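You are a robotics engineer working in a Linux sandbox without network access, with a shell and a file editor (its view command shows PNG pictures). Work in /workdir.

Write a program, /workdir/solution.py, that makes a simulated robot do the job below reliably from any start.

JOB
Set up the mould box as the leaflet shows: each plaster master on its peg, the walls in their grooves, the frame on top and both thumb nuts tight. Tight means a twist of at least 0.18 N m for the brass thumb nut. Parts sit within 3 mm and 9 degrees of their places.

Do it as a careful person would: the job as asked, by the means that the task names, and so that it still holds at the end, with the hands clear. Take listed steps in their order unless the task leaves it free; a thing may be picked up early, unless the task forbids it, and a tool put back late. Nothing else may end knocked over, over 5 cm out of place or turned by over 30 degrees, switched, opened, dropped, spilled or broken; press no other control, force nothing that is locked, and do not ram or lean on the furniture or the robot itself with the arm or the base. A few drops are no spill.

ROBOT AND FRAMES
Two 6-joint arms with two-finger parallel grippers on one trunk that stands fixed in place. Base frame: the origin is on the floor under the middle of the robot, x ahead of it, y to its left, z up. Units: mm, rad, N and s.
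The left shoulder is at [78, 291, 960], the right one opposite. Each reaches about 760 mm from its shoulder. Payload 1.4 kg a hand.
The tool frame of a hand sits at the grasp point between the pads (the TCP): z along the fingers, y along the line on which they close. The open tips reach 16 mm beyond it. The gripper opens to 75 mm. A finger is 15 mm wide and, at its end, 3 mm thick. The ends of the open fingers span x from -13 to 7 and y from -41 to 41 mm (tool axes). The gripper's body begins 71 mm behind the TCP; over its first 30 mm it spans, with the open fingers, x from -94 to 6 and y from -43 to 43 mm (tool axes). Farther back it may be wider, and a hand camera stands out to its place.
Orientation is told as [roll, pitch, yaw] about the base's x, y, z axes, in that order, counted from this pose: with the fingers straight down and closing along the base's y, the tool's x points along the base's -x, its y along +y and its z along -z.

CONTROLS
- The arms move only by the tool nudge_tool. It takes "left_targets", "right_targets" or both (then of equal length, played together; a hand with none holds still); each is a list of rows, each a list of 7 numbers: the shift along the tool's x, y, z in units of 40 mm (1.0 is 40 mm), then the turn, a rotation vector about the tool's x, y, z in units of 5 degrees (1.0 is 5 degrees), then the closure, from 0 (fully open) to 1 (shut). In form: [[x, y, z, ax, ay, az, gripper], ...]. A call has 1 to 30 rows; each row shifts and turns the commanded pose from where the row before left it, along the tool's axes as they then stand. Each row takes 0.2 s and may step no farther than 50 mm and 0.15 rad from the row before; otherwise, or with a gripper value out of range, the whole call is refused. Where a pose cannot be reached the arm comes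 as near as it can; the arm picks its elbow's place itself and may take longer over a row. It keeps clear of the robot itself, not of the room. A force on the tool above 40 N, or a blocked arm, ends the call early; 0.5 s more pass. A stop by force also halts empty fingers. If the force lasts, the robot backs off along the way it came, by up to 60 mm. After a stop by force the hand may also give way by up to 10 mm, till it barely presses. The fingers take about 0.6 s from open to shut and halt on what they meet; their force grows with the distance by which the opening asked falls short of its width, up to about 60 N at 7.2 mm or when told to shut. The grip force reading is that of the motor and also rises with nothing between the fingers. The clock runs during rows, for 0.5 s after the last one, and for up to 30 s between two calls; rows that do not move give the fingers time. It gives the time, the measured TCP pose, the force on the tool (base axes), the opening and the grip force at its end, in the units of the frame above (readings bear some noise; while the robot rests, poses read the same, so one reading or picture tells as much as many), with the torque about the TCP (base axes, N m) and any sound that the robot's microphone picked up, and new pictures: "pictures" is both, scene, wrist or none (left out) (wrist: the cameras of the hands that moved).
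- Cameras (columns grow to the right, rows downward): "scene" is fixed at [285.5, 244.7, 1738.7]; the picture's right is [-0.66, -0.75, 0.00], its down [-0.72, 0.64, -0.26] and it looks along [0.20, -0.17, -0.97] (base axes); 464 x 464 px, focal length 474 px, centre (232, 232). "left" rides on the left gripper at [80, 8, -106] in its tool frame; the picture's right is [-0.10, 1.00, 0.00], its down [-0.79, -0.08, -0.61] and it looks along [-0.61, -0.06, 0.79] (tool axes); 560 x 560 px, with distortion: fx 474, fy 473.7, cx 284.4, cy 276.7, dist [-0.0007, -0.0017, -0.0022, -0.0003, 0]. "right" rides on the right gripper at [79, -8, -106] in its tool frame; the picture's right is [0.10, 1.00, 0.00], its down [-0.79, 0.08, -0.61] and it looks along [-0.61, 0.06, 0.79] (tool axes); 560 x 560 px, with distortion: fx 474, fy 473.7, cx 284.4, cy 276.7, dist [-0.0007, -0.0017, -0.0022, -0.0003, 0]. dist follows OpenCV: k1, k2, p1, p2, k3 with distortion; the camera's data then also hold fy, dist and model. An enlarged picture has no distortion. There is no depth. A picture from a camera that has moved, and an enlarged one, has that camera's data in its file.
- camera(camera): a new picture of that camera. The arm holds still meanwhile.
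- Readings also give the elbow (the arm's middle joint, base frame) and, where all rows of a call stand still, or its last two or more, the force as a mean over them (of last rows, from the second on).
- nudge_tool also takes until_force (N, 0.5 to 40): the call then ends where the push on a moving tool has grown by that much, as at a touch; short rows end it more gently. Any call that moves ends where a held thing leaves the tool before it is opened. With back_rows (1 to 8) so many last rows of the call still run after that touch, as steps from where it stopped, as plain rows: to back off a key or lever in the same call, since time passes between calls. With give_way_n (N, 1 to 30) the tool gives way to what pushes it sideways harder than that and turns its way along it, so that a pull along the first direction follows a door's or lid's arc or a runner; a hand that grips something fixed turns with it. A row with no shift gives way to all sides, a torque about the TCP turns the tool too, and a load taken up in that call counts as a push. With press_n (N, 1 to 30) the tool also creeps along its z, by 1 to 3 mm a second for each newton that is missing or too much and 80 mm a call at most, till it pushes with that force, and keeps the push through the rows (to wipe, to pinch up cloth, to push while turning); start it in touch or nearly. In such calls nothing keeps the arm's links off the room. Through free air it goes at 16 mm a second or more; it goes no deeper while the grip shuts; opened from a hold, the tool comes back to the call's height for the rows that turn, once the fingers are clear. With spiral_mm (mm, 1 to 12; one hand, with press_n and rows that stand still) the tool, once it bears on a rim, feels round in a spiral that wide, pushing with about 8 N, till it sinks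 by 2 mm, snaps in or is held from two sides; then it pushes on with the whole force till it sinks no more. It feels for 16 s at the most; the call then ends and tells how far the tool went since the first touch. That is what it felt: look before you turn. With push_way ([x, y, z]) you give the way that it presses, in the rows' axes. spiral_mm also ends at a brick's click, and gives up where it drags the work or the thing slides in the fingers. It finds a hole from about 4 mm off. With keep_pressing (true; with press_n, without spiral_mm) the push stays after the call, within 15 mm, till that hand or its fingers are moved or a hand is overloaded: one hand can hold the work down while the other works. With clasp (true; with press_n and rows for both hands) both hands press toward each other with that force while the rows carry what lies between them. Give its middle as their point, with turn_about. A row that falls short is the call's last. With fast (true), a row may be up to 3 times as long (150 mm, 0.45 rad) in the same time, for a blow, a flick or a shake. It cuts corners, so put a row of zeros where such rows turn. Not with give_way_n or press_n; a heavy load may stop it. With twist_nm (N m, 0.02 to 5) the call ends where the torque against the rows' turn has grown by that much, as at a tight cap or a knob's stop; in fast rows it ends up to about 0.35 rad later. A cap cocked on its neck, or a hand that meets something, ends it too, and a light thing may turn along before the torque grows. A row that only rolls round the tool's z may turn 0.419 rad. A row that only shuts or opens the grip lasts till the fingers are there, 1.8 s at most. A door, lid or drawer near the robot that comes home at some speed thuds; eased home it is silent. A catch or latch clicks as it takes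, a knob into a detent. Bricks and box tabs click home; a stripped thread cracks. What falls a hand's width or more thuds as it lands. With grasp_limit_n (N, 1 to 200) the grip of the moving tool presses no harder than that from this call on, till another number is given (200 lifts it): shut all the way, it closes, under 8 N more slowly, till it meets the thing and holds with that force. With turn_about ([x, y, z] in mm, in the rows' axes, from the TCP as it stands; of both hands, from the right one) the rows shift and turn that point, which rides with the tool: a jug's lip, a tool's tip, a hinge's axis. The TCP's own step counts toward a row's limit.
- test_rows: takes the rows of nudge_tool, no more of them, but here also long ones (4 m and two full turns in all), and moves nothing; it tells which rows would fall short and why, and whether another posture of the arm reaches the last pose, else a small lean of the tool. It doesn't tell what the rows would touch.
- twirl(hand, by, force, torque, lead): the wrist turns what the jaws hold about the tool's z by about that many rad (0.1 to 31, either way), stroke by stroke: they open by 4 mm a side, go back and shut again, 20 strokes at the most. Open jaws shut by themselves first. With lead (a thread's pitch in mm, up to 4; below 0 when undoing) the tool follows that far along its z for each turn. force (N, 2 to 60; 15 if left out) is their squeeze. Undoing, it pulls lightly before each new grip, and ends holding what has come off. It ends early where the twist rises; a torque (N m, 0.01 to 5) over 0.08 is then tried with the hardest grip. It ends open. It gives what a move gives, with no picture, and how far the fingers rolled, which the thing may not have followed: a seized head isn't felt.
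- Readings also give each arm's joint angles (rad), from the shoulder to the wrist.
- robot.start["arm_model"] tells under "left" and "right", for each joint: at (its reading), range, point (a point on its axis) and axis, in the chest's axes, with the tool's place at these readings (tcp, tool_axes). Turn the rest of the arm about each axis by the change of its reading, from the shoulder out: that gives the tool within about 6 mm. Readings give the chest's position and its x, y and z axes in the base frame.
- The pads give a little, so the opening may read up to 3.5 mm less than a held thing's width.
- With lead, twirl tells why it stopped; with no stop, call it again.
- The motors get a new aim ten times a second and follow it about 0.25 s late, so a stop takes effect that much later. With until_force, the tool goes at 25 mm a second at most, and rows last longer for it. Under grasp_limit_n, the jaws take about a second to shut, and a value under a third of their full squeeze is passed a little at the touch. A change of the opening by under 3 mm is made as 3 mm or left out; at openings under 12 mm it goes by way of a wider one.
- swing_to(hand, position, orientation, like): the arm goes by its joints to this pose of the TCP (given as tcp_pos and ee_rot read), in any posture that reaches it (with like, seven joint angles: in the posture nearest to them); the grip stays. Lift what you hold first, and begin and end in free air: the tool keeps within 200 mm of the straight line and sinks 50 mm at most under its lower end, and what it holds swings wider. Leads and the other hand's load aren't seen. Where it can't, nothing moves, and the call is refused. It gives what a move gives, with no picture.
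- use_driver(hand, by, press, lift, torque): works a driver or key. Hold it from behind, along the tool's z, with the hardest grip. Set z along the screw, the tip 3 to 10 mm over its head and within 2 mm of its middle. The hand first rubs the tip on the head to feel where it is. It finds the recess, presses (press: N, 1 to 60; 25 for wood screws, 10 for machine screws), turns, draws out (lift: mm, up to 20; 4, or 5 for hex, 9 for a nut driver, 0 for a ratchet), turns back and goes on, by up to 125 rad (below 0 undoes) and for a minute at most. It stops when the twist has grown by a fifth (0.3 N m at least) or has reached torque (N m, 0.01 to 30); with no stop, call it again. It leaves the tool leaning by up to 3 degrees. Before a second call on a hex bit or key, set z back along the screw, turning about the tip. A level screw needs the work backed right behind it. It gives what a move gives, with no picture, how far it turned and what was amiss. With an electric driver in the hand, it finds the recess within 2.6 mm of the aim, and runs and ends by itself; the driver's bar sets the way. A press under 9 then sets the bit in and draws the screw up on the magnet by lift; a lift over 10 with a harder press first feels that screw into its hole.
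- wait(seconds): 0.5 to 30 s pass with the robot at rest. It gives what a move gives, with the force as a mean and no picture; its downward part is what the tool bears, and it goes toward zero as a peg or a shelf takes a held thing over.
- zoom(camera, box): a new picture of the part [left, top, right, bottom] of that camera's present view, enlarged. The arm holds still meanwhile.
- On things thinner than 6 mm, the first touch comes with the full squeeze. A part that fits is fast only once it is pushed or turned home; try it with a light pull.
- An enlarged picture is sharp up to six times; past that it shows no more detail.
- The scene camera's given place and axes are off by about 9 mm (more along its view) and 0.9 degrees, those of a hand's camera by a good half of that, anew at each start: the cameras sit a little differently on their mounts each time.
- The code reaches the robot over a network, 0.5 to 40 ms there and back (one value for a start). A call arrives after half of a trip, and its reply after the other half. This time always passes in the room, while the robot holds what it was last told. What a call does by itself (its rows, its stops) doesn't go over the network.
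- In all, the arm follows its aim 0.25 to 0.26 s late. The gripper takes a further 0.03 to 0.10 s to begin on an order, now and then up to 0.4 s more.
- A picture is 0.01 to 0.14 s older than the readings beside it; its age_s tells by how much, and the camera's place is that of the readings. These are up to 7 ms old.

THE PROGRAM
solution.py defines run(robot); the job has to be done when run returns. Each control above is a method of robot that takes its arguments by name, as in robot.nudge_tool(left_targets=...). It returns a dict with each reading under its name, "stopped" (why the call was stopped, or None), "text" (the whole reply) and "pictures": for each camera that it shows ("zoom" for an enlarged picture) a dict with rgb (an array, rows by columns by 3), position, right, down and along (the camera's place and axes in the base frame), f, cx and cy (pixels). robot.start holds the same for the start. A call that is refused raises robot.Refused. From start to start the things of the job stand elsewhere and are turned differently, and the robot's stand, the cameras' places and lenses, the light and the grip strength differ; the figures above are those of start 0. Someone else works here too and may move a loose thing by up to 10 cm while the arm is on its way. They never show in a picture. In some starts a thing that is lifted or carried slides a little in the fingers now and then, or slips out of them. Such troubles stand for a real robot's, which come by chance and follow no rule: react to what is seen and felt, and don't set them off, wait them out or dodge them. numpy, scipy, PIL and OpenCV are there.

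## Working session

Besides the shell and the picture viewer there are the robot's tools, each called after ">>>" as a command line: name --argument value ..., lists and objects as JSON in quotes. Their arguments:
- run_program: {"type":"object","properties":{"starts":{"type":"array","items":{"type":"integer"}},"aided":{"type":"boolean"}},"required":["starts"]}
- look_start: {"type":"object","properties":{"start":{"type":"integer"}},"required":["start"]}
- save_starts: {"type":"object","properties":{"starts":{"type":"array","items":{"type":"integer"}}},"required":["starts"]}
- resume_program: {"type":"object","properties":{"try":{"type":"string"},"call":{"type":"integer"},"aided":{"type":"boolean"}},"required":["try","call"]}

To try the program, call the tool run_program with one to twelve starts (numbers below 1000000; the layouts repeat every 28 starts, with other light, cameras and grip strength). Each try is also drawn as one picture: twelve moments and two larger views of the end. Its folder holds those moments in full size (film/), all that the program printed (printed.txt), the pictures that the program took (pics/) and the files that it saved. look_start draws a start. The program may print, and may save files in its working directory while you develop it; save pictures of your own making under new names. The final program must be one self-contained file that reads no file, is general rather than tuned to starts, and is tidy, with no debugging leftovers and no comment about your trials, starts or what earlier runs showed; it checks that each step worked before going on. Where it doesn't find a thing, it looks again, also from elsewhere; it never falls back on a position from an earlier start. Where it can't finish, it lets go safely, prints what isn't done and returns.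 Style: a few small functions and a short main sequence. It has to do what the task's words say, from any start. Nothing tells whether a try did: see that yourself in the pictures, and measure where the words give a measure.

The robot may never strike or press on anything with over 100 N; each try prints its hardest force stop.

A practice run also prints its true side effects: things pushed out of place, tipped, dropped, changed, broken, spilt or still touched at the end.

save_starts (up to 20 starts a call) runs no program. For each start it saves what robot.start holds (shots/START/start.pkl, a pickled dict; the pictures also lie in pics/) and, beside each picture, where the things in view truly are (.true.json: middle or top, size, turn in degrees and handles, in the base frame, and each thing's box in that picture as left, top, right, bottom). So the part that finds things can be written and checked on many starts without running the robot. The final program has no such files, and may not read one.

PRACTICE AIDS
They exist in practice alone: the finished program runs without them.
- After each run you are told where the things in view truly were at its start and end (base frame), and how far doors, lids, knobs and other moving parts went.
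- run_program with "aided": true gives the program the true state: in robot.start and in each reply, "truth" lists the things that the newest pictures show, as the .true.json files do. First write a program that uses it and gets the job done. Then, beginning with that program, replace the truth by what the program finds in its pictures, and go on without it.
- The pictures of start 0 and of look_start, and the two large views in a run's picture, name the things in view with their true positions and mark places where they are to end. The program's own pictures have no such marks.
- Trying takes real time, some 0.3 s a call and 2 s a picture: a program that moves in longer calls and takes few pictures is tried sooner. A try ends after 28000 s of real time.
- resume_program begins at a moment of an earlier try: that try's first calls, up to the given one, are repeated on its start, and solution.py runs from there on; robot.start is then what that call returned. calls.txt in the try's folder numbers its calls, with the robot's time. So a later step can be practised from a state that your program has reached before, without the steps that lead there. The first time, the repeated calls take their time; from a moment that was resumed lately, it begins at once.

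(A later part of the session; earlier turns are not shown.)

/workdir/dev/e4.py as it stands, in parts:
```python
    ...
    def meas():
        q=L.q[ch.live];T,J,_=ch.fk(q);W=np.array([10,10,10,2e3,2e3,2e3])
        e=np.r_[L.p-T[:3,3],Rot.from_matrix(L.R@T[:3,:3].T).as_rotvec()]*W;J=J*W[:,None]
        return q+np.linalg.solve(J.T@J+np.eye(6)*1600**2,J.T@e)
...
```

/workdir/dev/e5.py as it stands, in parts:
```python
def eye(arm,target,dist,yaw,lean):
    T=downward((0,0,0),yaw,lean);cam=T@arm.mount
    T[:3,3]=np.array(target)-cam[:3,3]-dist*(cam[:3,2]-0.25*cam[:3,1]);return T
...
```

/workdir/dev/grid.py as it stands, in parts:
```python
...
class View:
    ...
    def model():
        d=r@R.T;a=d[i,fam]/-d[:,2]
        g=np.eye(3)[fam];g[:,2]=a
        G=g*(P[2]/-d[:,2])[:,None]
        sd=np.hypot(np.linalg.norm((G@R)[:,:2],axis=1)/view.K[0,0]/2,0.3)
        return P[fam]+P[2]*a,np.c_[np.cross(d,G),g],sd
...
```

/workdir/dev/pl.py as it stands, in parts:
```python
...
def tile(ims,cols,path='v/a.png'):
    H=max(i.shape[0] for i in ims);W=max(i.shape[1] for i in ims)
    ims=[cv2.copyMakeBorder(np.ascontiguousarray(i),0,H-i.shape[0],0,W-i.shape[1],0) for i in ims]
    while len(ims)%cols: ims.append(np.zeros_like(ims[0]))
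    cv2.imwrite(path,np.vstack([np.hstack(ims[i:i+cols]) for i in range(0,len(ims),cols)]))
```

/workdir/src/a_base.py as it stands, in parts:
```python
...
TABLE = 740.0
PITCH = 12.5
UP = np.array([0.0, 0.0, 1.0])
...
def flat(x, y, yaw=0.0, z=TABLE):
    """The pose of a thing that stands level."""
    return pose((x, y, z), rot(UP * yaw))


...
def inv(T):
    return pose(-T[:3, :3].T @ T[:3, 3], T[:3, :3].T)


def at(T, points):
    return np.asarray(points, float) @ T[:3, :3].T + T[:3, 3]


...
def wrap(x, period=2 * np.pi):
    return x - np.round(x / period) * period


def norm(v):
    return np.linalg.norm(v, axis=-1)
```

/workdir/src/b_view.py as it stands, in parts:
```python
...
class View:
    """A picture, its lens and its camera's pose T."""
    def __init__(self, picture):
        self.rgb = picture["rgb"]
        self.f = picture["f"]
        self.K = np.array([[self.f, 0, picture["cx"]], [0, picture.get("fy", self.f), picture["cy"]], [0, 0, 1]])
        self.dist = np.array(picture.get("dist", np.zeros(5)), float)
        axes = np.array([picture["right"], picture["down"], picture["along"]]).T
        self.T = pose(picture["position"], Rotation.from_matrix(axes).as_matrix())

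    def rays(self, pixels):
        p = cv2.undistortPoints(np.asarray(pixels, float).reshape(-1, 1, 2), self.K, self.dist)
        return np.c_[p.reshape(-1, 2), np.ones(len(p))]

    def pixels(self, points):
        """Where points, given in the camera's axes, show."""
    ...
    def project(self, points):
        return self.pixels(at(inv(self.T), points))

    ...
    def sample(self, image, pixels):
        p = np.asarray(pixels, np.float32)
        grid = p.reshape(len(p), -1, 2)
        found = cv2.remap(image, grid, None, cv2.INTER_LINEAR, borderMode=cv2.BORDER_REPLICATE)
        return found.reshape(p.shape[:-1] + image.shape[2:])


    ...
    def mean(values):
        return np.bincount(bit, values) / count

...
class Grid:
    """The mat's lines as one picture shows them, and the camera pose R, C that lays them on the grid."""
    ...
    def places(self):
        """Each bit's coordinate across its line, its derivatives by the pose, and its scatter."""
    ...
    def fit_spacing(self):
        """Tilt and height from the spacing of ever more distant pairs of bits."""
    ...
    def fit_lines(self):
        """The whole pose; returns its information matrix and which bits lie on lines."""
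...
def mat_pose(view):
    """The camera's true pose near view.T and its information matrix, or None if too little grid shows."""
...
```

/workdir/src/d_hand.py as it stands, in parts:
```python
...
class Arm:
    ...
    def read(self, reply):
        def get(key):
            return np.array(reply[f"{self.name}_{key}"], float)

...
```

View /workdir/v/a.png

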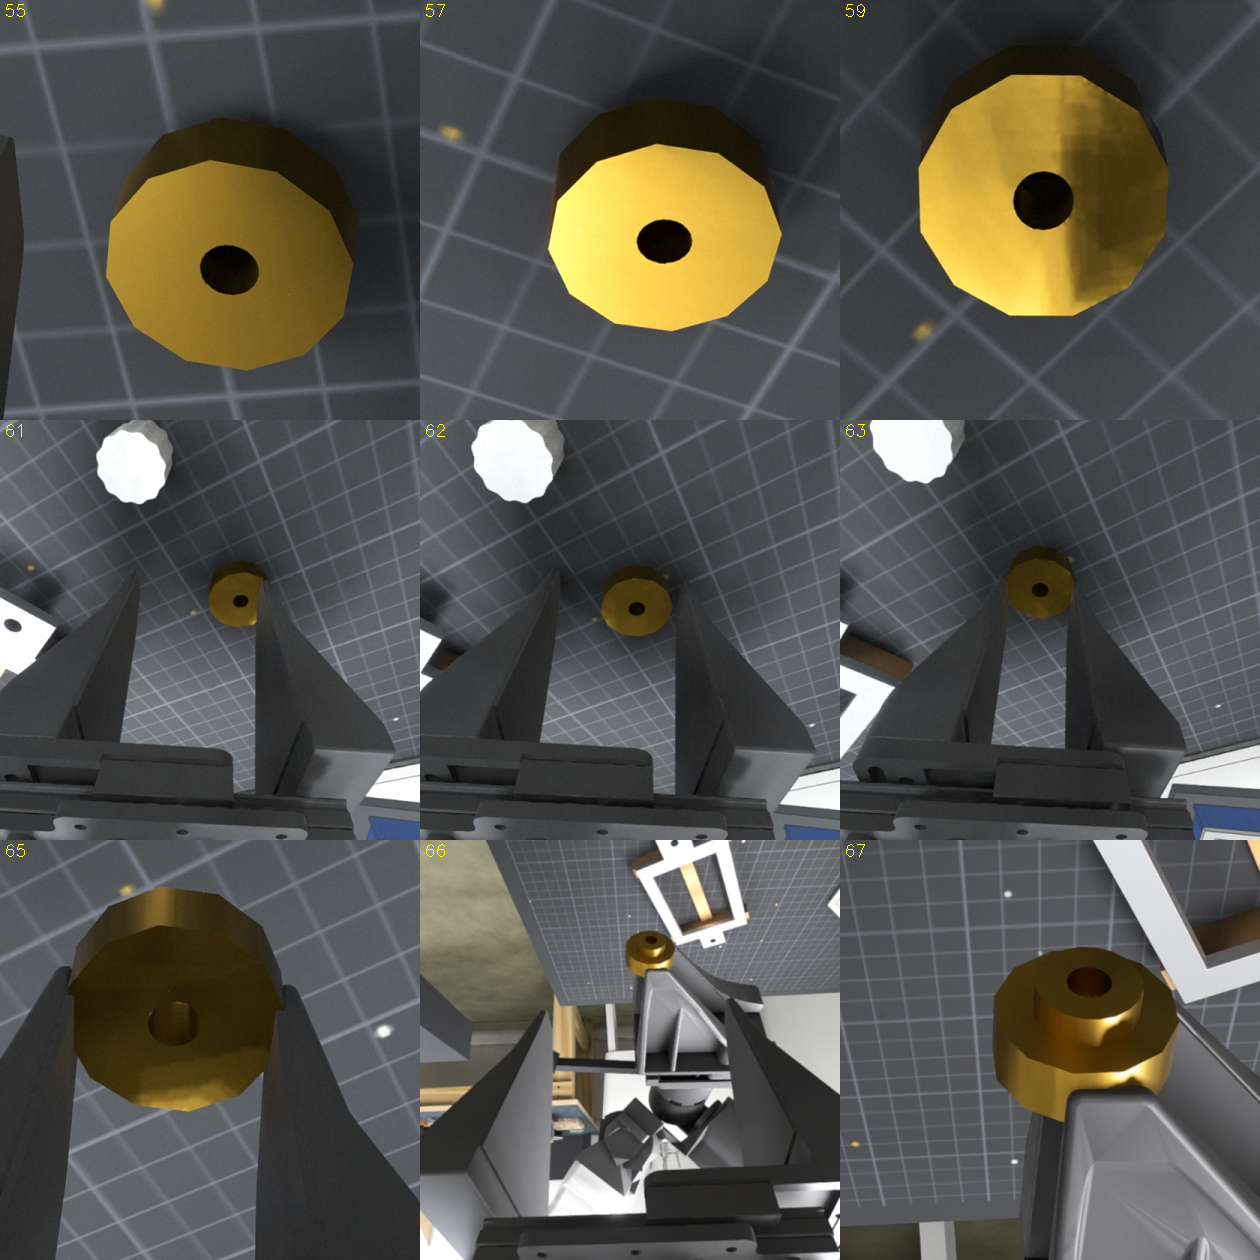

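View /workdir/v/b.png

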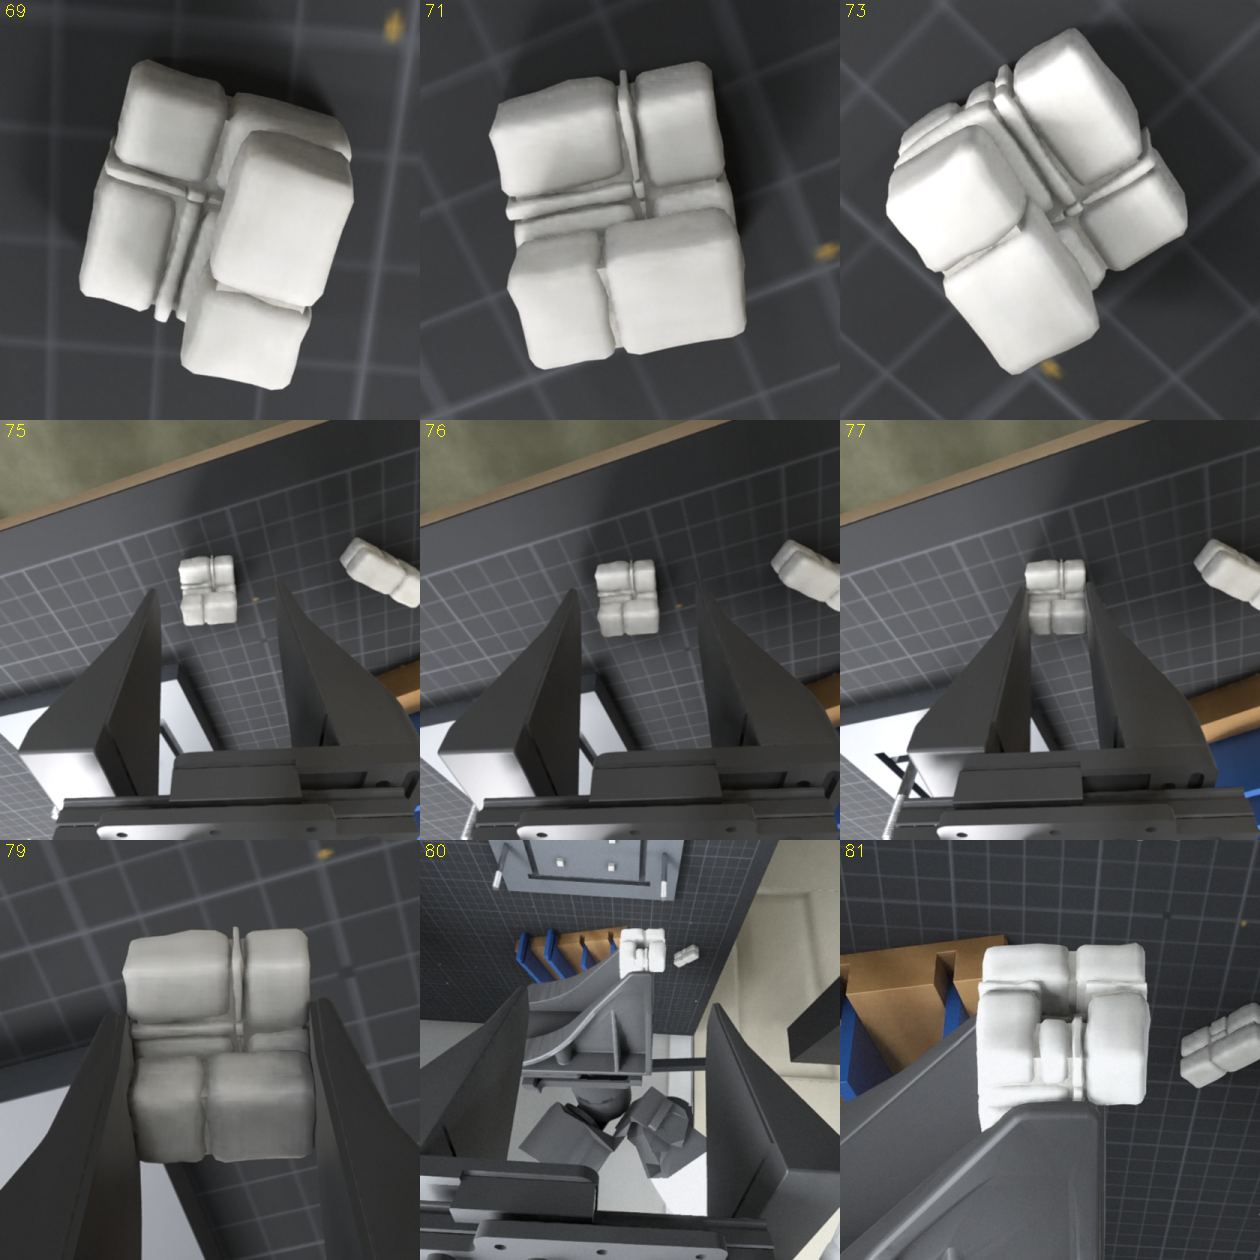

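View /workdir/v/c.png

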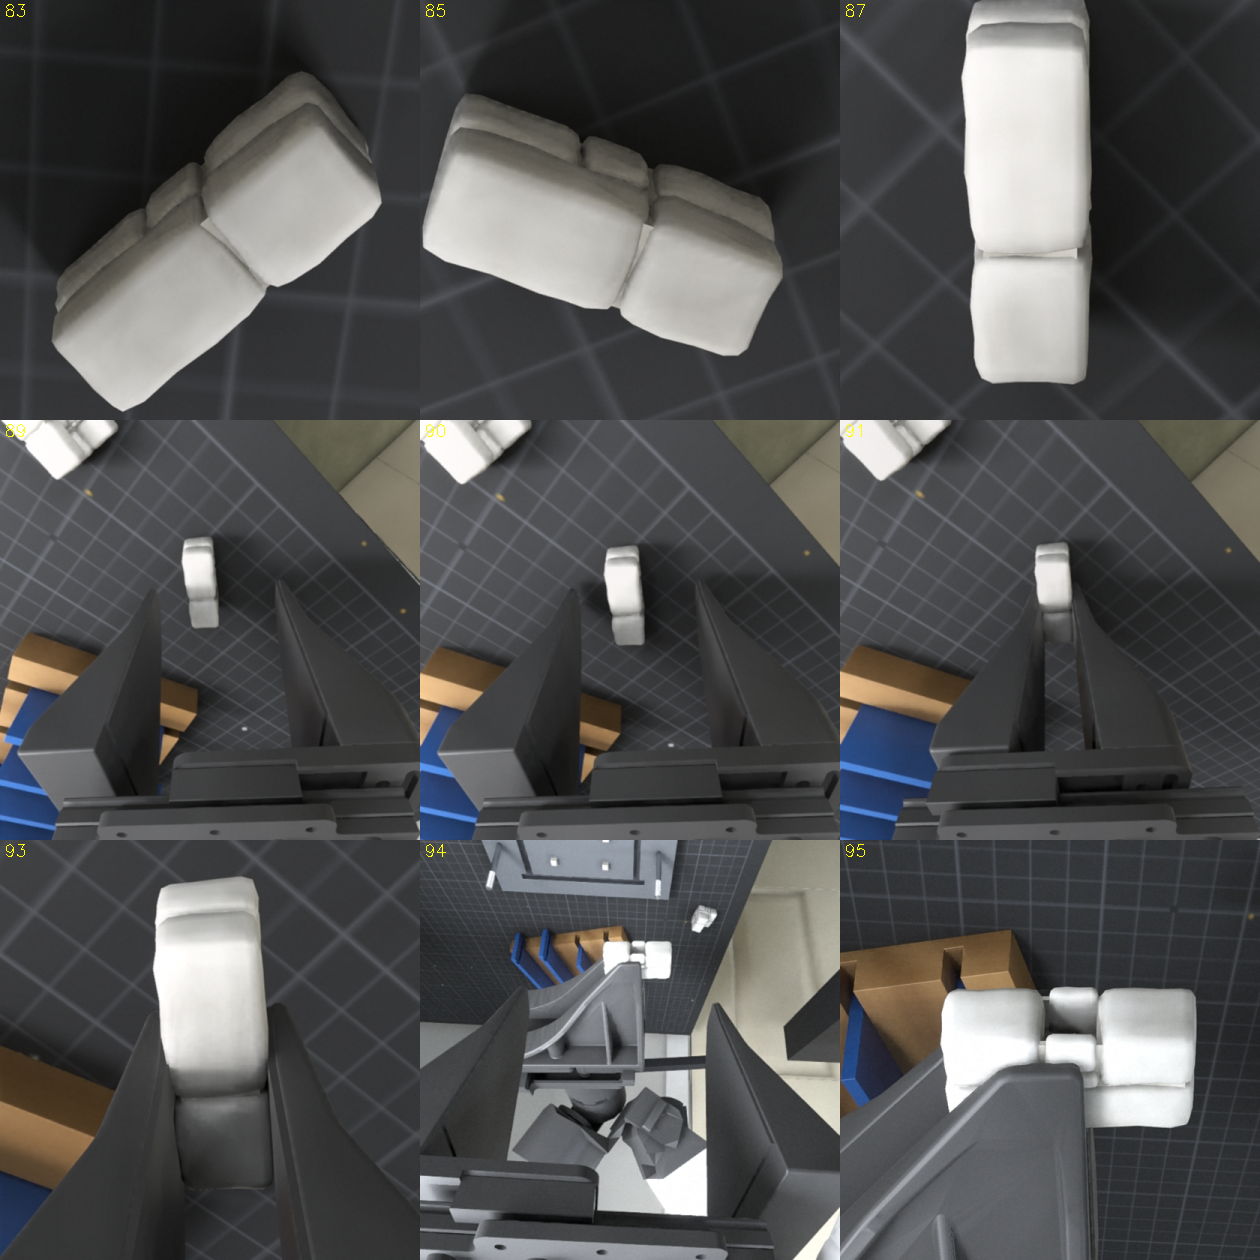

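```bash
cd /workdir && cat > dev/lib.py <<'E'
import sys,glob,pickle,cv2,numpy as np,os,time
exec(''.join(open(f).read() for f in sorted(glob.glob('/workdir/src/[a-z]_*.py'))))
np.set_printoptions(precision=2, suppress=True, linewidth=200)
def note(*a): pass
def load(R,n):
    d=pickle.load(open(f'{R}/v{n:03d}.pkl','rb'));K=d['K'];T=d['T']
    v=View(dict(rgb=cv2.imread(f'{R}/v{n:03d}.png')[:,:,::-1].copy(),f=K[0,0],fy=K[1,1],cx=K[0,2],cy=K[1,2],dist=d['dist'],position=T[:3,3],right=T[:3,0],down=T[:3,1],along=T[:3,2]))
    v.d=d;v.n=n;v.width=d['width'];return v
def tri(obs):
    A=np.zeros((3,3));b=np.zeros(3);L=[]
    for v,p in obs:
        d=v.T[:3,:3]@v.rays([p])[0];d/=norm(d);M=np.eye(3)-np.outer(d,d);A+=M;b+=M@v.T[:3,3];L.append((M,v.T[:3,3]))
    X=np.linalg.solve(A,b);return X,np.array([norm(M@(X-c)) for M,c in L])
def rect(v,T,x0,x1,y0,y1,s):
    X,Y=np.meshgrid(np.arange(x0,x1,1/s),np.arange(y1,y0,-1/s))
    P=at(T,np.stack([X,Y,0*X],-1));u=v.project(P)
    return cv2.remap(v.rgb,u.astype('f4'),None,cv2.INTER_CUBIC)[:,:,::-1].copy()
sys.path.insert(0,'/workdir/dev')
from pl import *
E
cat > /tmp/t1.py <<'E'
exec(open('/workdir/dev/lib.py').read())
R='runs/010_start0';V={n:load(R,n) for n in range(2,26)}
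P={'fl':[(3,(157,316)),(5,(327,145)),(7,(133,216)),(9,(220,162))],'fr':[(3,(350,359)),(5,(167,283)),(7,(280,390)),(9,(198,338))],
'bl':[(3,(181,193)),(5,(413,248)),(7,(259,122)),(9,(372,180))],'br':[(3,(399,241)),(5,(252,378)),(7,(407,320)),(9,(327,356))]}
X={}
for k,o in P.items():
    X[k],r=tri([(V[n],p) for n,p in o]);print(k,X[k],r)
ex=X['fr']+X['br']-X['fl']-X['bl'];print(norm(ex)/2,norm(X['bl']+X['br']-X['fl']-X['fr'])/2,np.degrees(np.arctan2(ex[1],ex[0])),sum(X.values())/4)
print('inner TL',tri([(V[3],(64,80)),(V[9],(489,43))]))
print('inner BR',tri([(V[3],(443,418)),(V[5],(43,309)),(V[7],(312,493)),(V[9],(137,405))]))
for t in V[3].d['truth']: print(t)
E
python3 /tmp/t1.py
```

```text
fl [444.44 122.52 758.5 ] [0.45 0.2  0.25 0.17]
fr [495.47 119.26 758.3 ] [0.55 0.45 0.24 0.12]
bl [446.64 154.88 758.27] [0.6  0.37 0.29 0.29]
br [499.87 152.62 758.23] [0.68 0.27 0.35 0.12]
52.20532418043199 33.0227800921507 -3.0240216648175653 [471.61 137.32 758.32]
inner TL (array([417.8 , 173.36, 753.4 ]), array([0.08, 0.08]))
inner BR (array([526.25, 103.3 , 753.4 ]), array([0.35, 1.23, 0.87, 0.87]))
{'name': 'grooved mould plate', 'centre': [491.0, 125.0, 776.0], 'size': [196.0, 124.0, 72.0], 'yaw': 0.0, 'tilt': 0, 'foot_top_z': [740.0, 812.0]}
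{'name': 'wall block master', 'centre': [362.0, 300.0, 749.0], 'size': [38.0, 13.0, 19.0], 'yaw': -133.0, 'tilt': 0, 'foot_top_z': [740.0, 759.0]}
{'name': 'double step master', 'centre': [347.0, 221.0, 751.0], 'size': [25.0, 25.0, 22.0], 'yaw': -102.0, 'tilt': 0, 'foot_top_z': [740.0, 762.0]}
{'name': 'fluted column master', 'centre': [447.0, -43.0, 752.0], 'size': [21.0, 21.0, 24.0], 'yaw': -168.0, 'tilt': 0, 'foot_top_z': [740.0, 764.0]}
{'name': 'floor square master', 'centre': [385.0, -92.0, 746.0], 'size': [25.0, 25.0, 12.0], 'yaw': -52.0, 'tilt': 0, 'foot_top_z': [740.0, 752.0]}
{'name': 'long mould wall', 'centre': [581.0, 339.0, 767.0], 'size': [136.0, 6.0, 44.0], 'yaw': -75.0, 'tilt': 0, 'foot_top_z': [745.0, 789.0]}
{'name': 'short mould wall', 'centre': [500.0, 318.0, 767.0], 'size': [76.0, 6.0, 44.0], 'yaw': -75.0, 'tilt': 0, 'foot_top_z': [745.0, 789.0]}
{'name': 'long mould wall', 'centre': [540.0, 328.0, 767.0], 'size': [136.0, 6.0, 44.0], 'yaw': -75.0, 'tilt': 0, 'foot_top_z': [745.0, 789.0]}
{'name': 'short mould wall', 'centre': [459.0, 307.0, 767.0], 'size': [76.0, 6.0, 44.0], 'yaw': -75.0, 'tilt': 0, 'foot_top_z': [745.0, 789.0]}
{'name': 'clamping frame', 'centre': [510.0, -210.0, 757.0], 'size': [184.0, 92.0, 6.0], 'yaw': -66.0, 'tilt': 0, 'foot_top_z': [754.0, 760.0]}
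{'name': 'brass thumb nut', 'centre': [364.0, 26.0, 747.0], 'size': [27.0, 27.0, 15.0], 'yaw': -3.0, 'tilt': 0, 'foot_top_z': [740.0, 755.0]}
{'name': 'brass thumb nut', 'centre': [513.0, -44.0, 747.0], 'size': [27.0, 27.0, 15.0], 'yaw': 148.0, 'tilt': 0, 'foot_top_z': [740.0, 755.0]}
{'name': 'slotted parts holder', 'centre': [520.0, 323.0, 749.0], 'size': [100.0, 170.0, 19.0], 'yaw': -75.0, 'tilt': 0, 'foot_top_z': [740.0, 759.0]}
{'name': 'leaflet', 'centre': [790.0, -42.0, 873.0], 'size': [420.0, 193.0, 265.0], 'yaw': -94.0, 'tilt': 0, 'foot_top_z': [740.0, 1005.0]}
{'name': 'ribbed parts rest', 'centre': [510.0, -210.0, 747.0], 'size': [132.0, 100.0, 14.0], 'yaw': -66.0, 'tilt': 0, 'foot_top_z': [740.0, 754.0]}
```

```bash
cd /workdir && cat > /tmp/t1.py <<'E'
exec(open('/workdir/dev/lib.py').read())
R='runs/010_start0';V={n:load(R,n) for n in range(2,96)}
k=560/420
print('nut',tri([(V[55],(229*k,270*k)),(V[57],(244*k,241*k)),(V[59],(203*k,200*k))]))
print('col',tri([(V[41],(228*k,275*k)),(V[43],(240*k,250*k)),(V[45],(220*k,230*k))]))
print('hole',tri([(V[21],(188,505)),(V[25],(37,383))]))
print('hole',tri([(V[19],(454,511)),(V[21],(188,505))]))
T=flat(471.6,137.3,np.radians(-3.0),753)
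ims=[rect(V[n],T,-105,105,-70,70,3) for n in (2,4,6,8)]
tile(ims,2)
E
python3 /tmp/t1.py
```

```text
nut (array([492.61, -28.38, 755.54]), array([0.78, 0.1 , 0.82]))
col (array([428.66, -27.46, 762.61]), array([0.08, 0.05, 0.11]))
hole (array([ 522.  , -265.03,  760.15]), array([0.16, 0.16]))
hole (array([ 467.86, -199.05,  864.15]), array([7.11, 7.11]))
```

View /workdir/v/a.png

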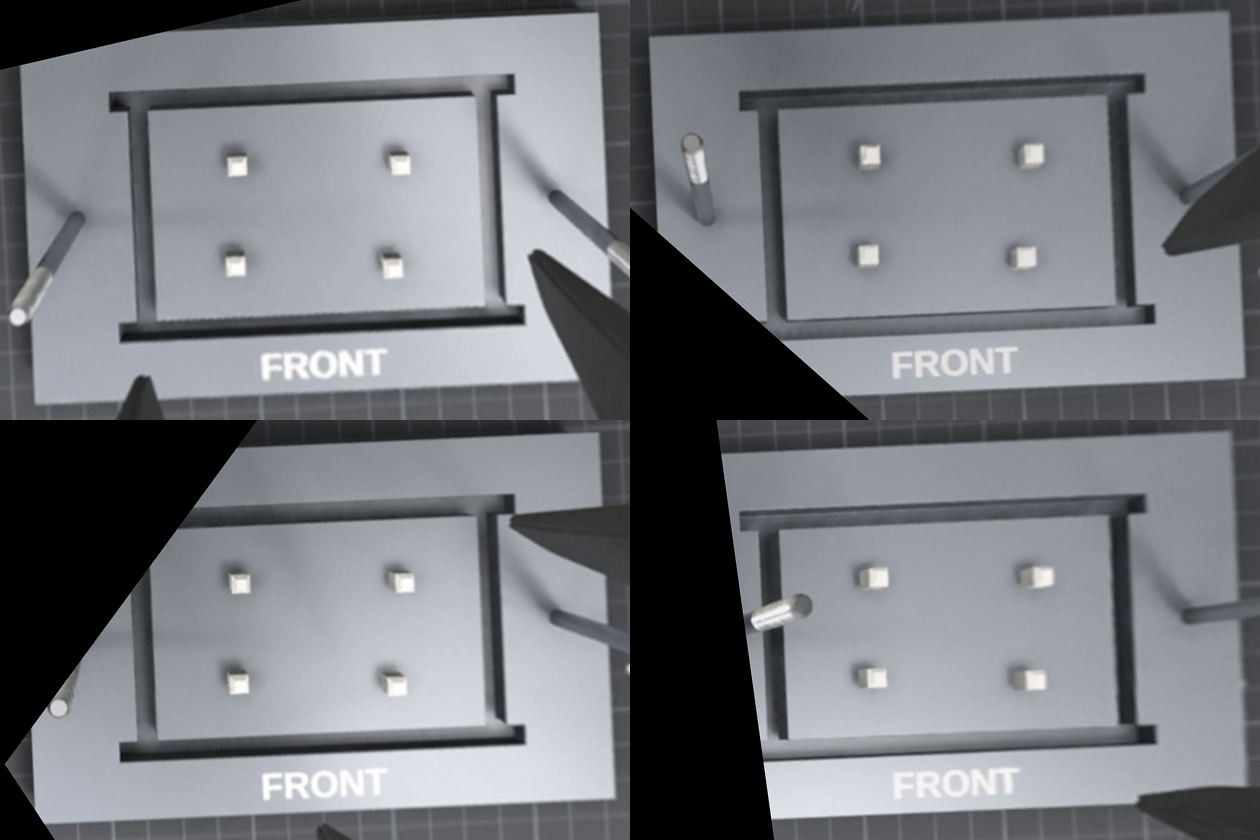

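```bash
cd /workdir && cat > /tmp/t1.py <<'E'
exec(open('/workdir/dev/lib.py').read())
from scipy.optimize import least_squares
R='runs/010_start0'
# anisotropy / skew of the grid from all plain views
rows=[]
for n in range(96):
    v=load(R,n)
    if v.f>500: continue
    g=Grid(v);g.fit_spacing();H,good=g.fit_lines()
    x,J,s=g.places();m=wrap(x,PITCH)
    d=g.rays@g.R.T;P=g.C+d*((TABLE-g.C[2])/d[:,2:]);c=P[good].mean(0)
    J2=np.c_[J,(g.family==0)*(P[:,0]-c[0]),(g.family==0)*(P[:,1]-c[1])]
    w=g.weight/s**2/(1+(m/s/2)**2)**2
    H=(J2.T*w)@J2;st=-np.linalg.solve(H,(J2.T*w)@m);sd=np.sqrt(np.diag(np.linalg.inv(H)))*.3
    rows.append([n,*st[6:]*100,*sd[6:]*100,np.median(abs(m/s))])
rows=np.array(rows);print(rows[:20]);print(np.median(rows,0),rows.std(0))
E
python3 /tmp/t1.py
```

```text
[[ 0.    0.04  0.06  0.04  0.03  0.38]
 [ 1.    0.08  0.14  0.04  0.03  0.36]
 [ 2.   -0.07 -0.08  0.03  0.02  0.43]
 [ 4.   -0.04  0.05  0.02  0.02  0.45]
 [ 6.    0.05 -0.09  0.02  0.03  0.43]
 [ 8.   -0.01  0.1   0.04  0.03  0.43]
 [10.   -0.06 -0.06  0.02  0.02  0.41]
 [12.   -0.07  0.07  0.02  0.02  0.4 ]
 [14.   -0.02 -0.03  0.02  0.03  0.42]
 [16.   -0.03  0.08  0.04  0.03  0.36]
 [18.   -0.07  0.02  0.02  0.02  0.43]
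 [20.    0.1  -0.01  0.02  0.02  0.44]
 [22.    0.07  0.07  0.02  0.03  0.52]
 [24.   -0.07  0.11  0.03  0.03  0.43]
 [26.    0.05 -0.05  0.03  0.03  0.48]
 [28.   -0.04  0.09  0.03  0.02  0.49]
 [30.    0.03  0.02  0.03  0.03  0.51]
 [32.   -0.1  -0.05  0.03  0.03  0.52]
 [33.   -0.03 -0.04  0.03  0.04  0.7 ]
 [34.    0.06 -0.08  0.04  0.04  0.75]]
[49.    0.01  0.04  0.03  0.03  0.47] [27.61  0.09  0.07  0.03  0.01  0.08]
```

```bash
cd /workdir && cat > /tmp/t1.py <<'E'
exec(open('/workdir/dev/lib.py').read())
from scipy.optimize import least_squares
R='runs/010_start0'
def peaks(v,P,D,reach,signed):
    u=v.project(P);t=v.project(P+D)-u;t/=norm(t)[:,None];n=np.c_[t[:,1],-t[:,0]]
    s=np.arange(-reach,reach+.01,.5)
    g=cv2.GaussianBlur(v.rgb.astype('f4'),(0,0),0.7)
    pr=sum(v.sample(g,u[:,None]+s[:,None]*n[:,None]+k*t[:,None]) for k in (-2,-1,0,1,2))/5
    d=np.gradient(pr,axis=1)*2
    e=d.mean(2) if signed else norm(d)/1.7
    k=np.argmax(e[:,1:-1],1)+1;i=np.arange(len(P));a,b,c=e[i,k-1],e[i,k],e[i,k+1]
    off=s[k]+.25*(a-c)/np.minimum(a-2*b+c,-1e-6)
    ok=(u>4).all(1)&(u<555).all(1)&(b>3)&(b>=a)&(b>=c)
    return u+off[:,None]*n,n,ok
def loops2pts(loops):
    P=[];D=[]
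    for L,cnt in loops:
        L=np.array(L,float)
        for a,b,c in zip(L,np.roll(L,-1,0),cnt):
            if c: s=(np.arange(c)+1.5)/(c+2);P.append(a+s[:,None]*(b-a));D.append(np.tile((b-a)/norm(b-a),(c,1)))
    return np.vstack(P),np.vstack(D)
def measure(model,p0,views,signed=True,reaches=(8,5,3,2,2),names=None):
    p=np.array(p0,float)
    for r in reaches:
        P,D=loops2pts(model(p));obs=[peaks(v,P,D,r*(1 if v.f<500 else 1.6),signed) for v in views]
        def res(p):
            P,D=loops2pts(model(p));return np.r_[np.concatenate([((v.project(P)-u)*n).sum(1)[ok] for v,(u,n,ok) in zip(views,obs)]),(p-p0)*.05]
        s=least_squares(res,p,loss='cauchy',f_scale=.5);p=s.x
    print(dict(zip(names.split(),p.round(2).tolist())),'n',len(s.fun),'med',np.median(abs(s.fun)).round(2))
    ims=[]
    for v in views:
        im=v.rgb[:,:,::-1].copy()
        for q in v.project(loops2pts(model(p))[0]): cv2.circle(im,tuple((q*16).round().astype(int).tolist()),8,(0,0,255),-1,cv2.LINE_AA,4)
        ims.append(im)
    return p,ims
def box(a,b,z=0): return [(-a,-b,z),(a,-b,z),(a,b,z),(-a,b,z)]
def plate(p):
    x,y,yaw,z,a,b,ia,ib,oa,ob,e,eb=p;T=flat(x,y,np.radians(yaw),z)
    H=[(-e,-ob),(e,-ob),(e,-eb),(oa,-eb),(oa,eb),(e,eb),(e,ob),(-e,ob),(-e,eb),(-oa,eb),(-oa,-eb),(-e,-eb)][::-1]
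    return [(at(T,box(a,b)),[60,40,60,40]),(at(T,box(ia,ib)),[40,25,40,25]),(at(T,np.c_[H,np.zeros(12)]),[3,25,3,4,50,4,3,25,3,4,50,4])]
if __name__=='__main__':
    V=[load(R,n) for n in range(2,10)]
    p,ims=measure(plate,[471.6,139,-.7,753.4,97,61,54.5,34.8,61.5,41.5,67.5,34.8],V,names='x y yaw z a b ia ib oa ob e eb')
    for v in (V[0::2],V[1::2]): measure(plate,p,v,names='x y yaw z a b ia ib oa ob e eb')
    tile(ims[:4],2)
E
cp /tmp/t1.py dev/meas.py; python3 dev/meas.py
```

```text
{'x': 472.07, 'y': 138.17, 'yaw': -0.44, 'z': 753.62, 'a': 96.54, 'b': 61.03, 'ia': 54.66, 'ib': 34.95, 'oa': 61.49, 'ob': 41.84, 'e': 67.53, 'eb': 35.03} n 3087 med 0.2
{'x': 472.07, 'y': 138.13, 'yaw': -0.46, 'z': 753.43, 'a': 96.59, 'b': 61.09, 'ia': 54.75, 'ib': 35.01, 'oa': 61.47, 'ob': 41.81, 'e': 67.53, 'eb': 35.08} n 1770 med 0.12
{'x': 472.09, 'y': 138.18, 'yaw': -0.43, 'z': 753.67, 'a': 96.62, 'b': 61.0, 'ia': 54.63, 'ib': 34.93, 'oa': 61.51, 'ob': 41.85, 'e': 67.6, 'eb': 35.02} n 1324 med 0.25
```

```bash
cd /workdir && sed -i 's/^PITCH = 12.5/PITCH = 12.7/' src/a_base.py && cat > /tmp/t2.py <<'E'
exec(open('/workdir/dev/lib.py').read())
R='runs/010_start0'
V=[load(R,n) for n in range(0,96)]
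plain=[v for v in V if v.f<500]
print(plain[0].K,plain[0].dist,V[3].K,V[3].d['dist'])
for v in plain: v.T[:3,3]=(v.T[:3,3]-[0,0,TABLE])*1.016+[0,0,TABLE]
# global intrinsics from the grid
H=np.zeros((4,4));b=np.zeros(4)
for v in plain:
    g=Grid(v);g.fit_spacing();_,good=g.fit_lines()
    x,J,s=g.places();m=wrap(x,PITCH);r0=g.rays.copy();E=[]
    for k in range(4):
        r=r0.copy()
        if k<2: r[:,k]-=1/474
        elif k==2: r[:,:2]*=474/475
        else: r[:,:2]*=1-0.01*(r[:,:2]**2).sum(1)[:,None]
        g.rays=r;E.append(g.places()[0]-x)
    J2=np.c_[J,np.array(E).T];w=g.weight/s**2/(1+(m/s/2)**2)**2
    A=(J2.T*w)@J2;c=(J2.T*w)@m;K=A[6:,:6]@np.linalg.inv(A[:6,:6]);H+=A[6:,6:]-K@A[:6,6:];b+=c[6:]-K@c[:6]
print('dcx dcy df dk1(0.01)',-np.linalg.solve(H,b),np.sqrt(np.diag(np.linalg.inv(H)))*.6)
# zoom against plain: same rays?
for n in (2,4,6,18,20,26,28,40,42):
    a,z=V[n],V[n+1]
    U=np.stack(np.meshgrid(np.arange(560),np.arange(560)),-1).reshape(-1,2)
    w=cv2.remap(a.rgb,a.pixels(z.rays(U)).reshape(560,560,2).astype('f4'),None,cv2.INTER_CUBIC)
    f=lambda i:cv2.GaussianBlur(i.astype('f4').mean(2),(0,0),2)
    W=np.eye(2,3,dtype='f4');cv2.findTransformECC(f(w),f(z.rgb),W,cv2.MOTION_AFFINE)
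    print(n,z.f/a.f,(W@[280,280,1]-280)*a.f/z.f,(W[0,0]-1)*100,(W[1,1]-1)*100)
E
python3 /tmp/t2.py
```

```text
[[474.    0.  284.4]
 [  0.  473.7 276.7]
 [  0.    0.    1. ]] [-0. -0. -0. -0.  0.] [[947.8   0.  264.6]
 [  0.  947.8 506.5]
 [  0.    0.    1. ]] [0. 0. 0. 0. 0.]
dcx dcy df dk1(0.01) [-0.32 -0.87 -0.77 -0.01] [0.05 0.42 0.51 0.02]
2 1.9995780590717298 [1.06 0.7 ] 5.78984 11.480308
4 1.9995780590717298 [-8.97  6.64] -19.183743 -14.812517Traceback (most recent call last):
  File "/tmp/t2.py", line 27, in <module>
    W=np.eye(2,3,dtype='f4');cv2.findTransformECC(f(w),f(z.rgb),W,cv2.MOTION_AFFINE)
                             ~~~~~~~~~~~~~~~~~~~~^^^^^^^^^^^^^^^^^^^^^^^^^^^^^^^^^^^
cv2.error: OpenCV(4.12.0) /io/opencv/modules/video/src/ecc.cpp:589: error: (-7:Iterations do not converge) The algorithm stopped before its convergence. The correlation is going to be minimized. Images may be uncorrelated or non-overlapped in function 'findTransformECC'
```

```bash
cd /workdir && cat > /tmp/t2.py <<'E'
exec(open('/workdir/dev/lib.py').read())
R='runs/010_start0'
for n in (2,4,6,10,12,18,20,26,28,40,42,54,68,70):
    a,z=load(R,n),load(R,n+1)
    U=np.stack(np.meshgrid(np.arange(560),np.arange(560)),-1).reshape(-1,2)
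    w=cv2.remap(a.rgb,a.pixels(z.rays(U)).reshape(560,560,2).astype('f4'),None,cv2.INTER_CUBIC)
    f=lambda i:cv2.GaussianBlur(i.astype('f4').mean(2),(0,0),2)
    A,B=f(w),f(z.rgb);gy,gx=np.gradient((A+B)/2);X,Y=(U.T.reshape(2,560,560)-280)/280
    J=np.stack([gx,gy,gx*X+gy*Y,A,A*A/255,A*0+1],-1)[10:-10,10:-10].reshape(-1,6);s=np.linalg.lstsq(J,(A-B)[10:-10,10:-10].ravel(),rcond=None)[0]
    print(n,round(z.f/a.f,2),'shift zoom px',s[:2],'plain px',s[:2]*a.f/z.f,'scale%',s[2]/2.8,s[3:],z.K[:2,2])
    if n==2: tile([w,z.rgb],2)
E
python3 /tmp/t2.py; cat runs/010_start0/pics/$(ls runs/010_start0/pics | grep zoom | grep json | head -1)
```

```text
2 2.0 shift zoom px [-0.48  0.44] plain px [-0.24  0.22] scale% 0.12864164299085076 [   1.19   -0.25 -122.01] [264.6 506.5]
4 2.0 shift zoom px [ 0.06 -0.2 ] plain px [ 0.03 -0.1 ] scale% -0.6279562467048864 [   2.34   -1.71 -173.24] [290.6 492.5]
6 2.0 shift zoom px [ 0.77 -0.98] plain px [ 0.38 -0.49] scale% -0.9900916153875663 [ -0.5    1.41 -45.41] [302.6 514.4]
10 2.0 shift zoom px [-0.17  1.76] plain px [-0.08  0.88] scale% -0.6844260831428348 [   1.81   -0.58 -138.23] [268.6 536.5]
12 2.0 shift zoom px [-0.08  0.36] plain px [-0.04  0.18] scale% 0.2874435713762382 [   4.52   -5.69 -195.4 ] [274.6 506.4]
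18 2.0 shift zoom px [1.92 2.05] plain px [0.96 1.03] scale% 0.3629163068742644 [   2.81   -1.35 -220.26] [336.6 540.4]
20 2.0 shift zoom px [-0.37  0.91] plain px [-0.18  0.46] scale% 0.4291891848098909 [   2.11   -0.86 -176.25] [284.6 484.5]
26 4.67 shift zoom px [ 0.54 -3.48] plain px [ 0.12 -0.75] scale% 2.859598936418056 [ -6.5    9.23 276.3 ] [258.4 870.8]
28 4.67 shift zoom px [-0.79 -1.98] plain px [-0.17 -0.42] scale% 2.7096386364262015 [   4.05   -1.66 -332.54] [281.8 879.7]
40 4.67 shift zoom px [-1.14 -5.02] plain px [-0.25 -1.07] scale% 3.114810514693206 [-19.1   34.01 659.98] [300.4 842.4]
42 4.67 shift zoom px [-1.16 -1.8 ] plain px [-0.25 -0.39] scale% 2.2383847535729053 [ -7.68  14.42 226.37] [272.3 823.8]
54 4.67 shift zoom px [1.17 0.3 ] plain px [0.25 0.06] scale% 0.13516272826397885 [ -4.16   7.56 141.86] [673.7 553.5]
68 4.67 shift zoom px [-1.1  -1.06] plain px [-0.23 -0.23] scale% 1.435450990497926 [-20.33  26.77 963.88] [281.6 959.5]
70 4.67 shift zoom px [ 0.38 -0.55] plain px [ 0.08 -0.12] scale% 1.9268063181733142 [-2.95  5.78 70.4 ] [253.7 823.8]
{"position": [467.5, 220.8, 975.4], "right": [0.9758, 0.2188, -0.0026], "down": [0.1732, -0.7649, 0.6204], "along": [0.1337, -0.6058, -0.7843], "f": 947.8, "cx": 264.6, "cy": 506.5, "age_s": 0.034}
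```

View /workdir/v/a.png

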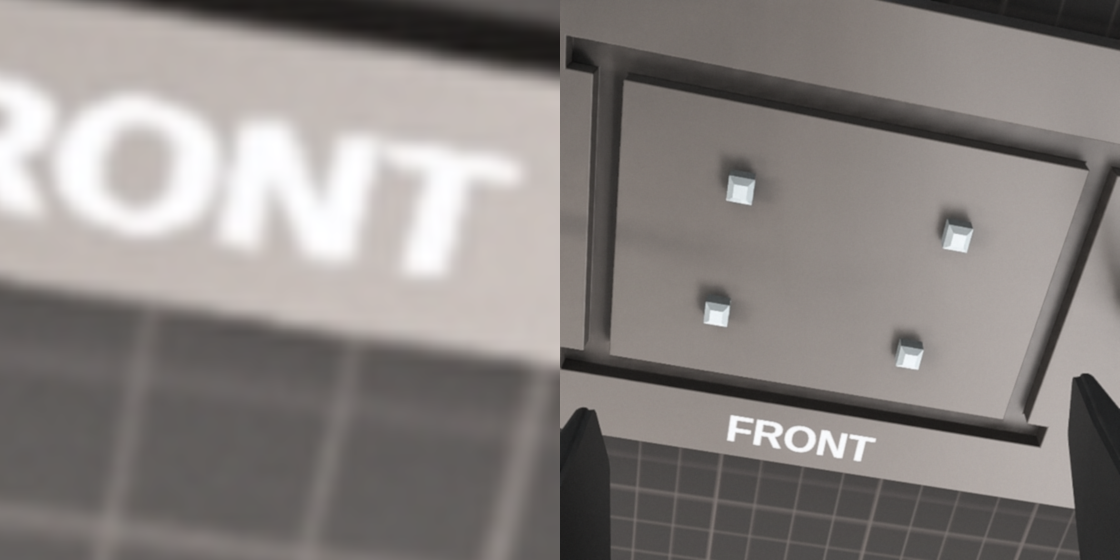

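```bash
cd /workdir && sed -i 's/a.pixels(z.rays(U))/a.pixels(100*z.rays(U))/' /tmp/t2.py && python3 /tmp/t2.py
```

```text
2 2.0 shift zoom px [0.31 0.41] plain px [0.16 0.21] scale% -0.04029968964152269 [ 0.34 -0.18 -6.63] [264.6 506.5]
4 2.0 shift zoom px [0.29 0.38] plain px [0.15 0.19] scale% 0.013786328411909835 [  0.5   -0.5  -18.77] [290.6 492.5]
6 2.0 shift zoom px [0.35 0.48] plain px [0.18 0.24] scale% 0.005063154910868775 [ 0.37 -0.17 -5.72] [302.6 514.4]
10 2.0 shift zoom px [0.22 0.22] plain px [0.11 0.11] scale% -0.020401236939206997 [ 0.28 -0.1  -2.55] [268.6 536.5]
12 2.0 shift zoom px [0.39 0.32] plain px [0.19 0.16] scale% -0.009885591667236085 [ 0.29 -0.09 -2.02] [274.6 506.4]
18 2.0 shift zoom px [0.49 0.54] plain px [0.24 0.27] scale% -0.05741927562647692 [  1.1   -0.88 -36.19] [336.6 540.4]
20 2.0 shift zoom px [0.53 0.49] plain px [0.27 0.24] scale% -0.02551525381552502 [  0.64  -0.56 -16.47] [284.6 484.5]
26 4.67 shift zoom px [1.33 1.7 ] plain px [0.28 0.36] scale% -0.8191843418380794 [  0.85  -0.56 -19.89] [258.4 870.8]
28 4.67 shift zoom px [1.44 1.48] plain px [0.31 0.32] scale% -0.33908847591915814 [  0.45  -0.39 -11.59] [281.8 879.7]
40 4.67 shift zoom px [1.43 1.88] plain px [0.31 0.4 ] scale% -0.3683890759889615 [  0.81  -0.61 -17.49] [300.4 842.4]
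42 4.67 shift zoom px [1.47 1.18] plain px [0.32 0.25] scale% -0.284279619581949 [ 0.16 -0.08 -1.1 ] [272.3 823.8]
54 4.67 shift zoom px [-2.88  6.71] plain px [-0.62  1.44] scale% -0.3057450070418377 [ 0.2  -0.02  1.77] [673.7 553.5]
68 4.67 shift zoom px [1.33 1.33] plain px [0.28 0.28] scale% -0.24539022974343047 [ 0.33 -0.22 -5.58] [281.6 959.5]
70 4.67 shift zoom px [0.93 1.06] plain px [0.2  0.23] scale% -0.2889081966268254 [ 0.41 -0.28 -8.37] [253.7 823.8]
```

```bash
cd /workdir && python3 - <<'E'
s=open('src/b_view.py').read()
s=s.replace('''        self.K = np.array([[self.f, 0, picture["cx"]], [0, picture.get("fy", self.f), picture["cy"]], [0, 0, 1]])
''','''        self.K = np.array([[self.f, 0, picture["cx"] - 0.5],
                           [0, picture.get("fy", self.f), picture["cy"] - 0.5], [0, 0, 1]])
''')
open('src/b_view.py','w').write(s)
s=open('dev/lib.py').read()
s=s.replace("cx=K[0,2],cy=K[1,2]","cx=K[0,2]+.5,cy=K[1,2]+.5")
open('dev/lib.py','w').write(s)
E
cat > /tmp/t2.py <<'E'
exec(open('/workdir/dev/lib.py').read())
R='runs/010_start0';os.makedirs('data/r10',exist_ok=True)
import shutil
for n in range(96):
    d=pickle.load(open(f'{R}/v{n:03d}.pkl','rb'));d['K'][:2,2]-=.5;shutil.copy(f'{R}/v{n:03d}.png','data/r10')
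    if d['K'][0,0]<500:
        d['T'][:3,3]=(d['T'][:3,3]-[0,0,TABLE])*1.016+[0,0,TABLE];pickle.dump(d,open(f'data/r10/v{n:03d}.pkl','wb'))
        last=mat_pose(load('data/r10',n))[0]
    d['T']=last;d['tool']=last@inv(d['mount']);pickle.dump(d,open(f'data/r10/v{n:03d}.pkl','wb'))
E
python3 /tmp/t2.py; sed -i "s#^R='runs/010_start0'#R='data/r10'#; /^if __name__/,\$d" dev/meas.py
cat > /tmp/t1.py <<'E'
exec(open('/workdir/dev/meas.py').read())
V=[load(R,n) for n in range(2,10)]
p,ims=measure(plate,[479.6,140.4,-.44,753.8,98,62,55.5,35.5,62.5,42.5,68.5,35.5],V,names='x y yaw z a b ia ib oa ob e eb')
for v in (V[0::2],V[1::2]): measure(plate,p,v,names='x y yaw z a b ia ib oa ob e eb')
T=flat(p[0],p[1],np.radians(p[2]))
V={n:load(R,n) for n in range(2,26)}
P={'fl':[(3,(157,316)),(5,(327,145)),(7,(133,216)),(9,(220,162))],'fr':[(3,(350,359)),(5,(167,283)),(7,(280,390)),(9,(198,338))],
'bl':[(3,(181,193)),(5,(413,248)),(7,(259,122)),(9,(372,180))],'br':[(3,(399,241)),(5,(252,378)),(7,(407,320)),(9,(327,356))]}
for k,o in P.items():
    X,r=tri([(V[n],p) for n,p in o]);print(k,at(inv(T),X),r)
def frame(p):
    x,y,yaw,z,a,b,ia,ib,e,eb,h,r=p;T=flat(x,y,np.radians(yaw),z)
    O=[(-a,-b),(a,-b),(a,-eb),(e,-eb),(e,eb),(a,eb),(a,b),(-a,b),(-a,eb),(-e,eb),(-e,-eb),(-a,-eb)]
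    t=-np.arange(16)*np.pi/8
    return [(at(T,np.c_[O,np.zeros(12)]),[50,12,10,10,10,12,50,12,10,10,10,12]),(at(T,box(ia,ib)[::-1]),[40,25,40,25])]+[(at(T,np.c_[s*h+r*np.cos(t),r*np.sin(t),0*t]),[1]*16) for s in (1,-1)]
W=[V[n] for n in range(18,26)]
p,ims=measure(frame,[530.4-80*np.cos(np.radians(-66.4)),-269.3-80*np.sin(np.radians(-66.4)),-66.4,760.2,68,46,53,32,92,15,80,3.7],W,reaches=(10,8,5,3,2),names='x y yaw z a b ia ib e eb h r')
tile(ims[1:6:2]+[ims[0]],2)
E
python3 /tmp/t1.py
```

```text
{'x': 479.63, 'y': 140.34, 'yaw': -0.46, 'z': 753.62, 'a': 98.16, 'b': 62.04, 'ia': 55.55, 'ib': 35.53, 'oa': 62.52, 'ob': 42.53, 'e': 68.69, 'eb': 35.61} n 3085 med 0.17
{'x': 479.62, 'y': 140.35, 'yaw': -0.46, 'z': 753.65, 'a': 98.13, 'b': 62.07, 'ia': 55.63, 'ib': 35.57, 'oa': 62.46, 'ob': 42.48, 'e': 68.61, 'eb': 35.64} n 1770 med 0.11
{'x': 479.63, 'y': 140.33, 'yaw': -0.45, 'z': 753.59, 'a': 98.34, 'b': 62.02, 'ia': 55.52, 'ib': 35.52, 'oa': 62.55, 'ob': 42.56, 'e': 68.77, 'eb': 35.6} n 1326 med 0.2
fl [-28.02 -16.14  18.6 ] [0.34 0.15 0.3  0.17]
fr [ 23.89 -19.06  18.38] [0.45 0.37 0.26 0.15]
bl [-26.04  16.76  18.36] [0.49 0.3  0.27 0.24]
br [28.1  14.89 18.29] [0.58 0.19 0.38 0.07]
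{'x': 498.16, 'y': -195.53, 'yaw': -66.33, 'z': 759.84, 'a': 67.9, 'b': 45.92, 'ia': 53.06, 'ib': 33.04, 'e': 91.95, 'eb': 14.96, 'h': 80.93, 'r': 3.7} n 2379 med 0.16
```

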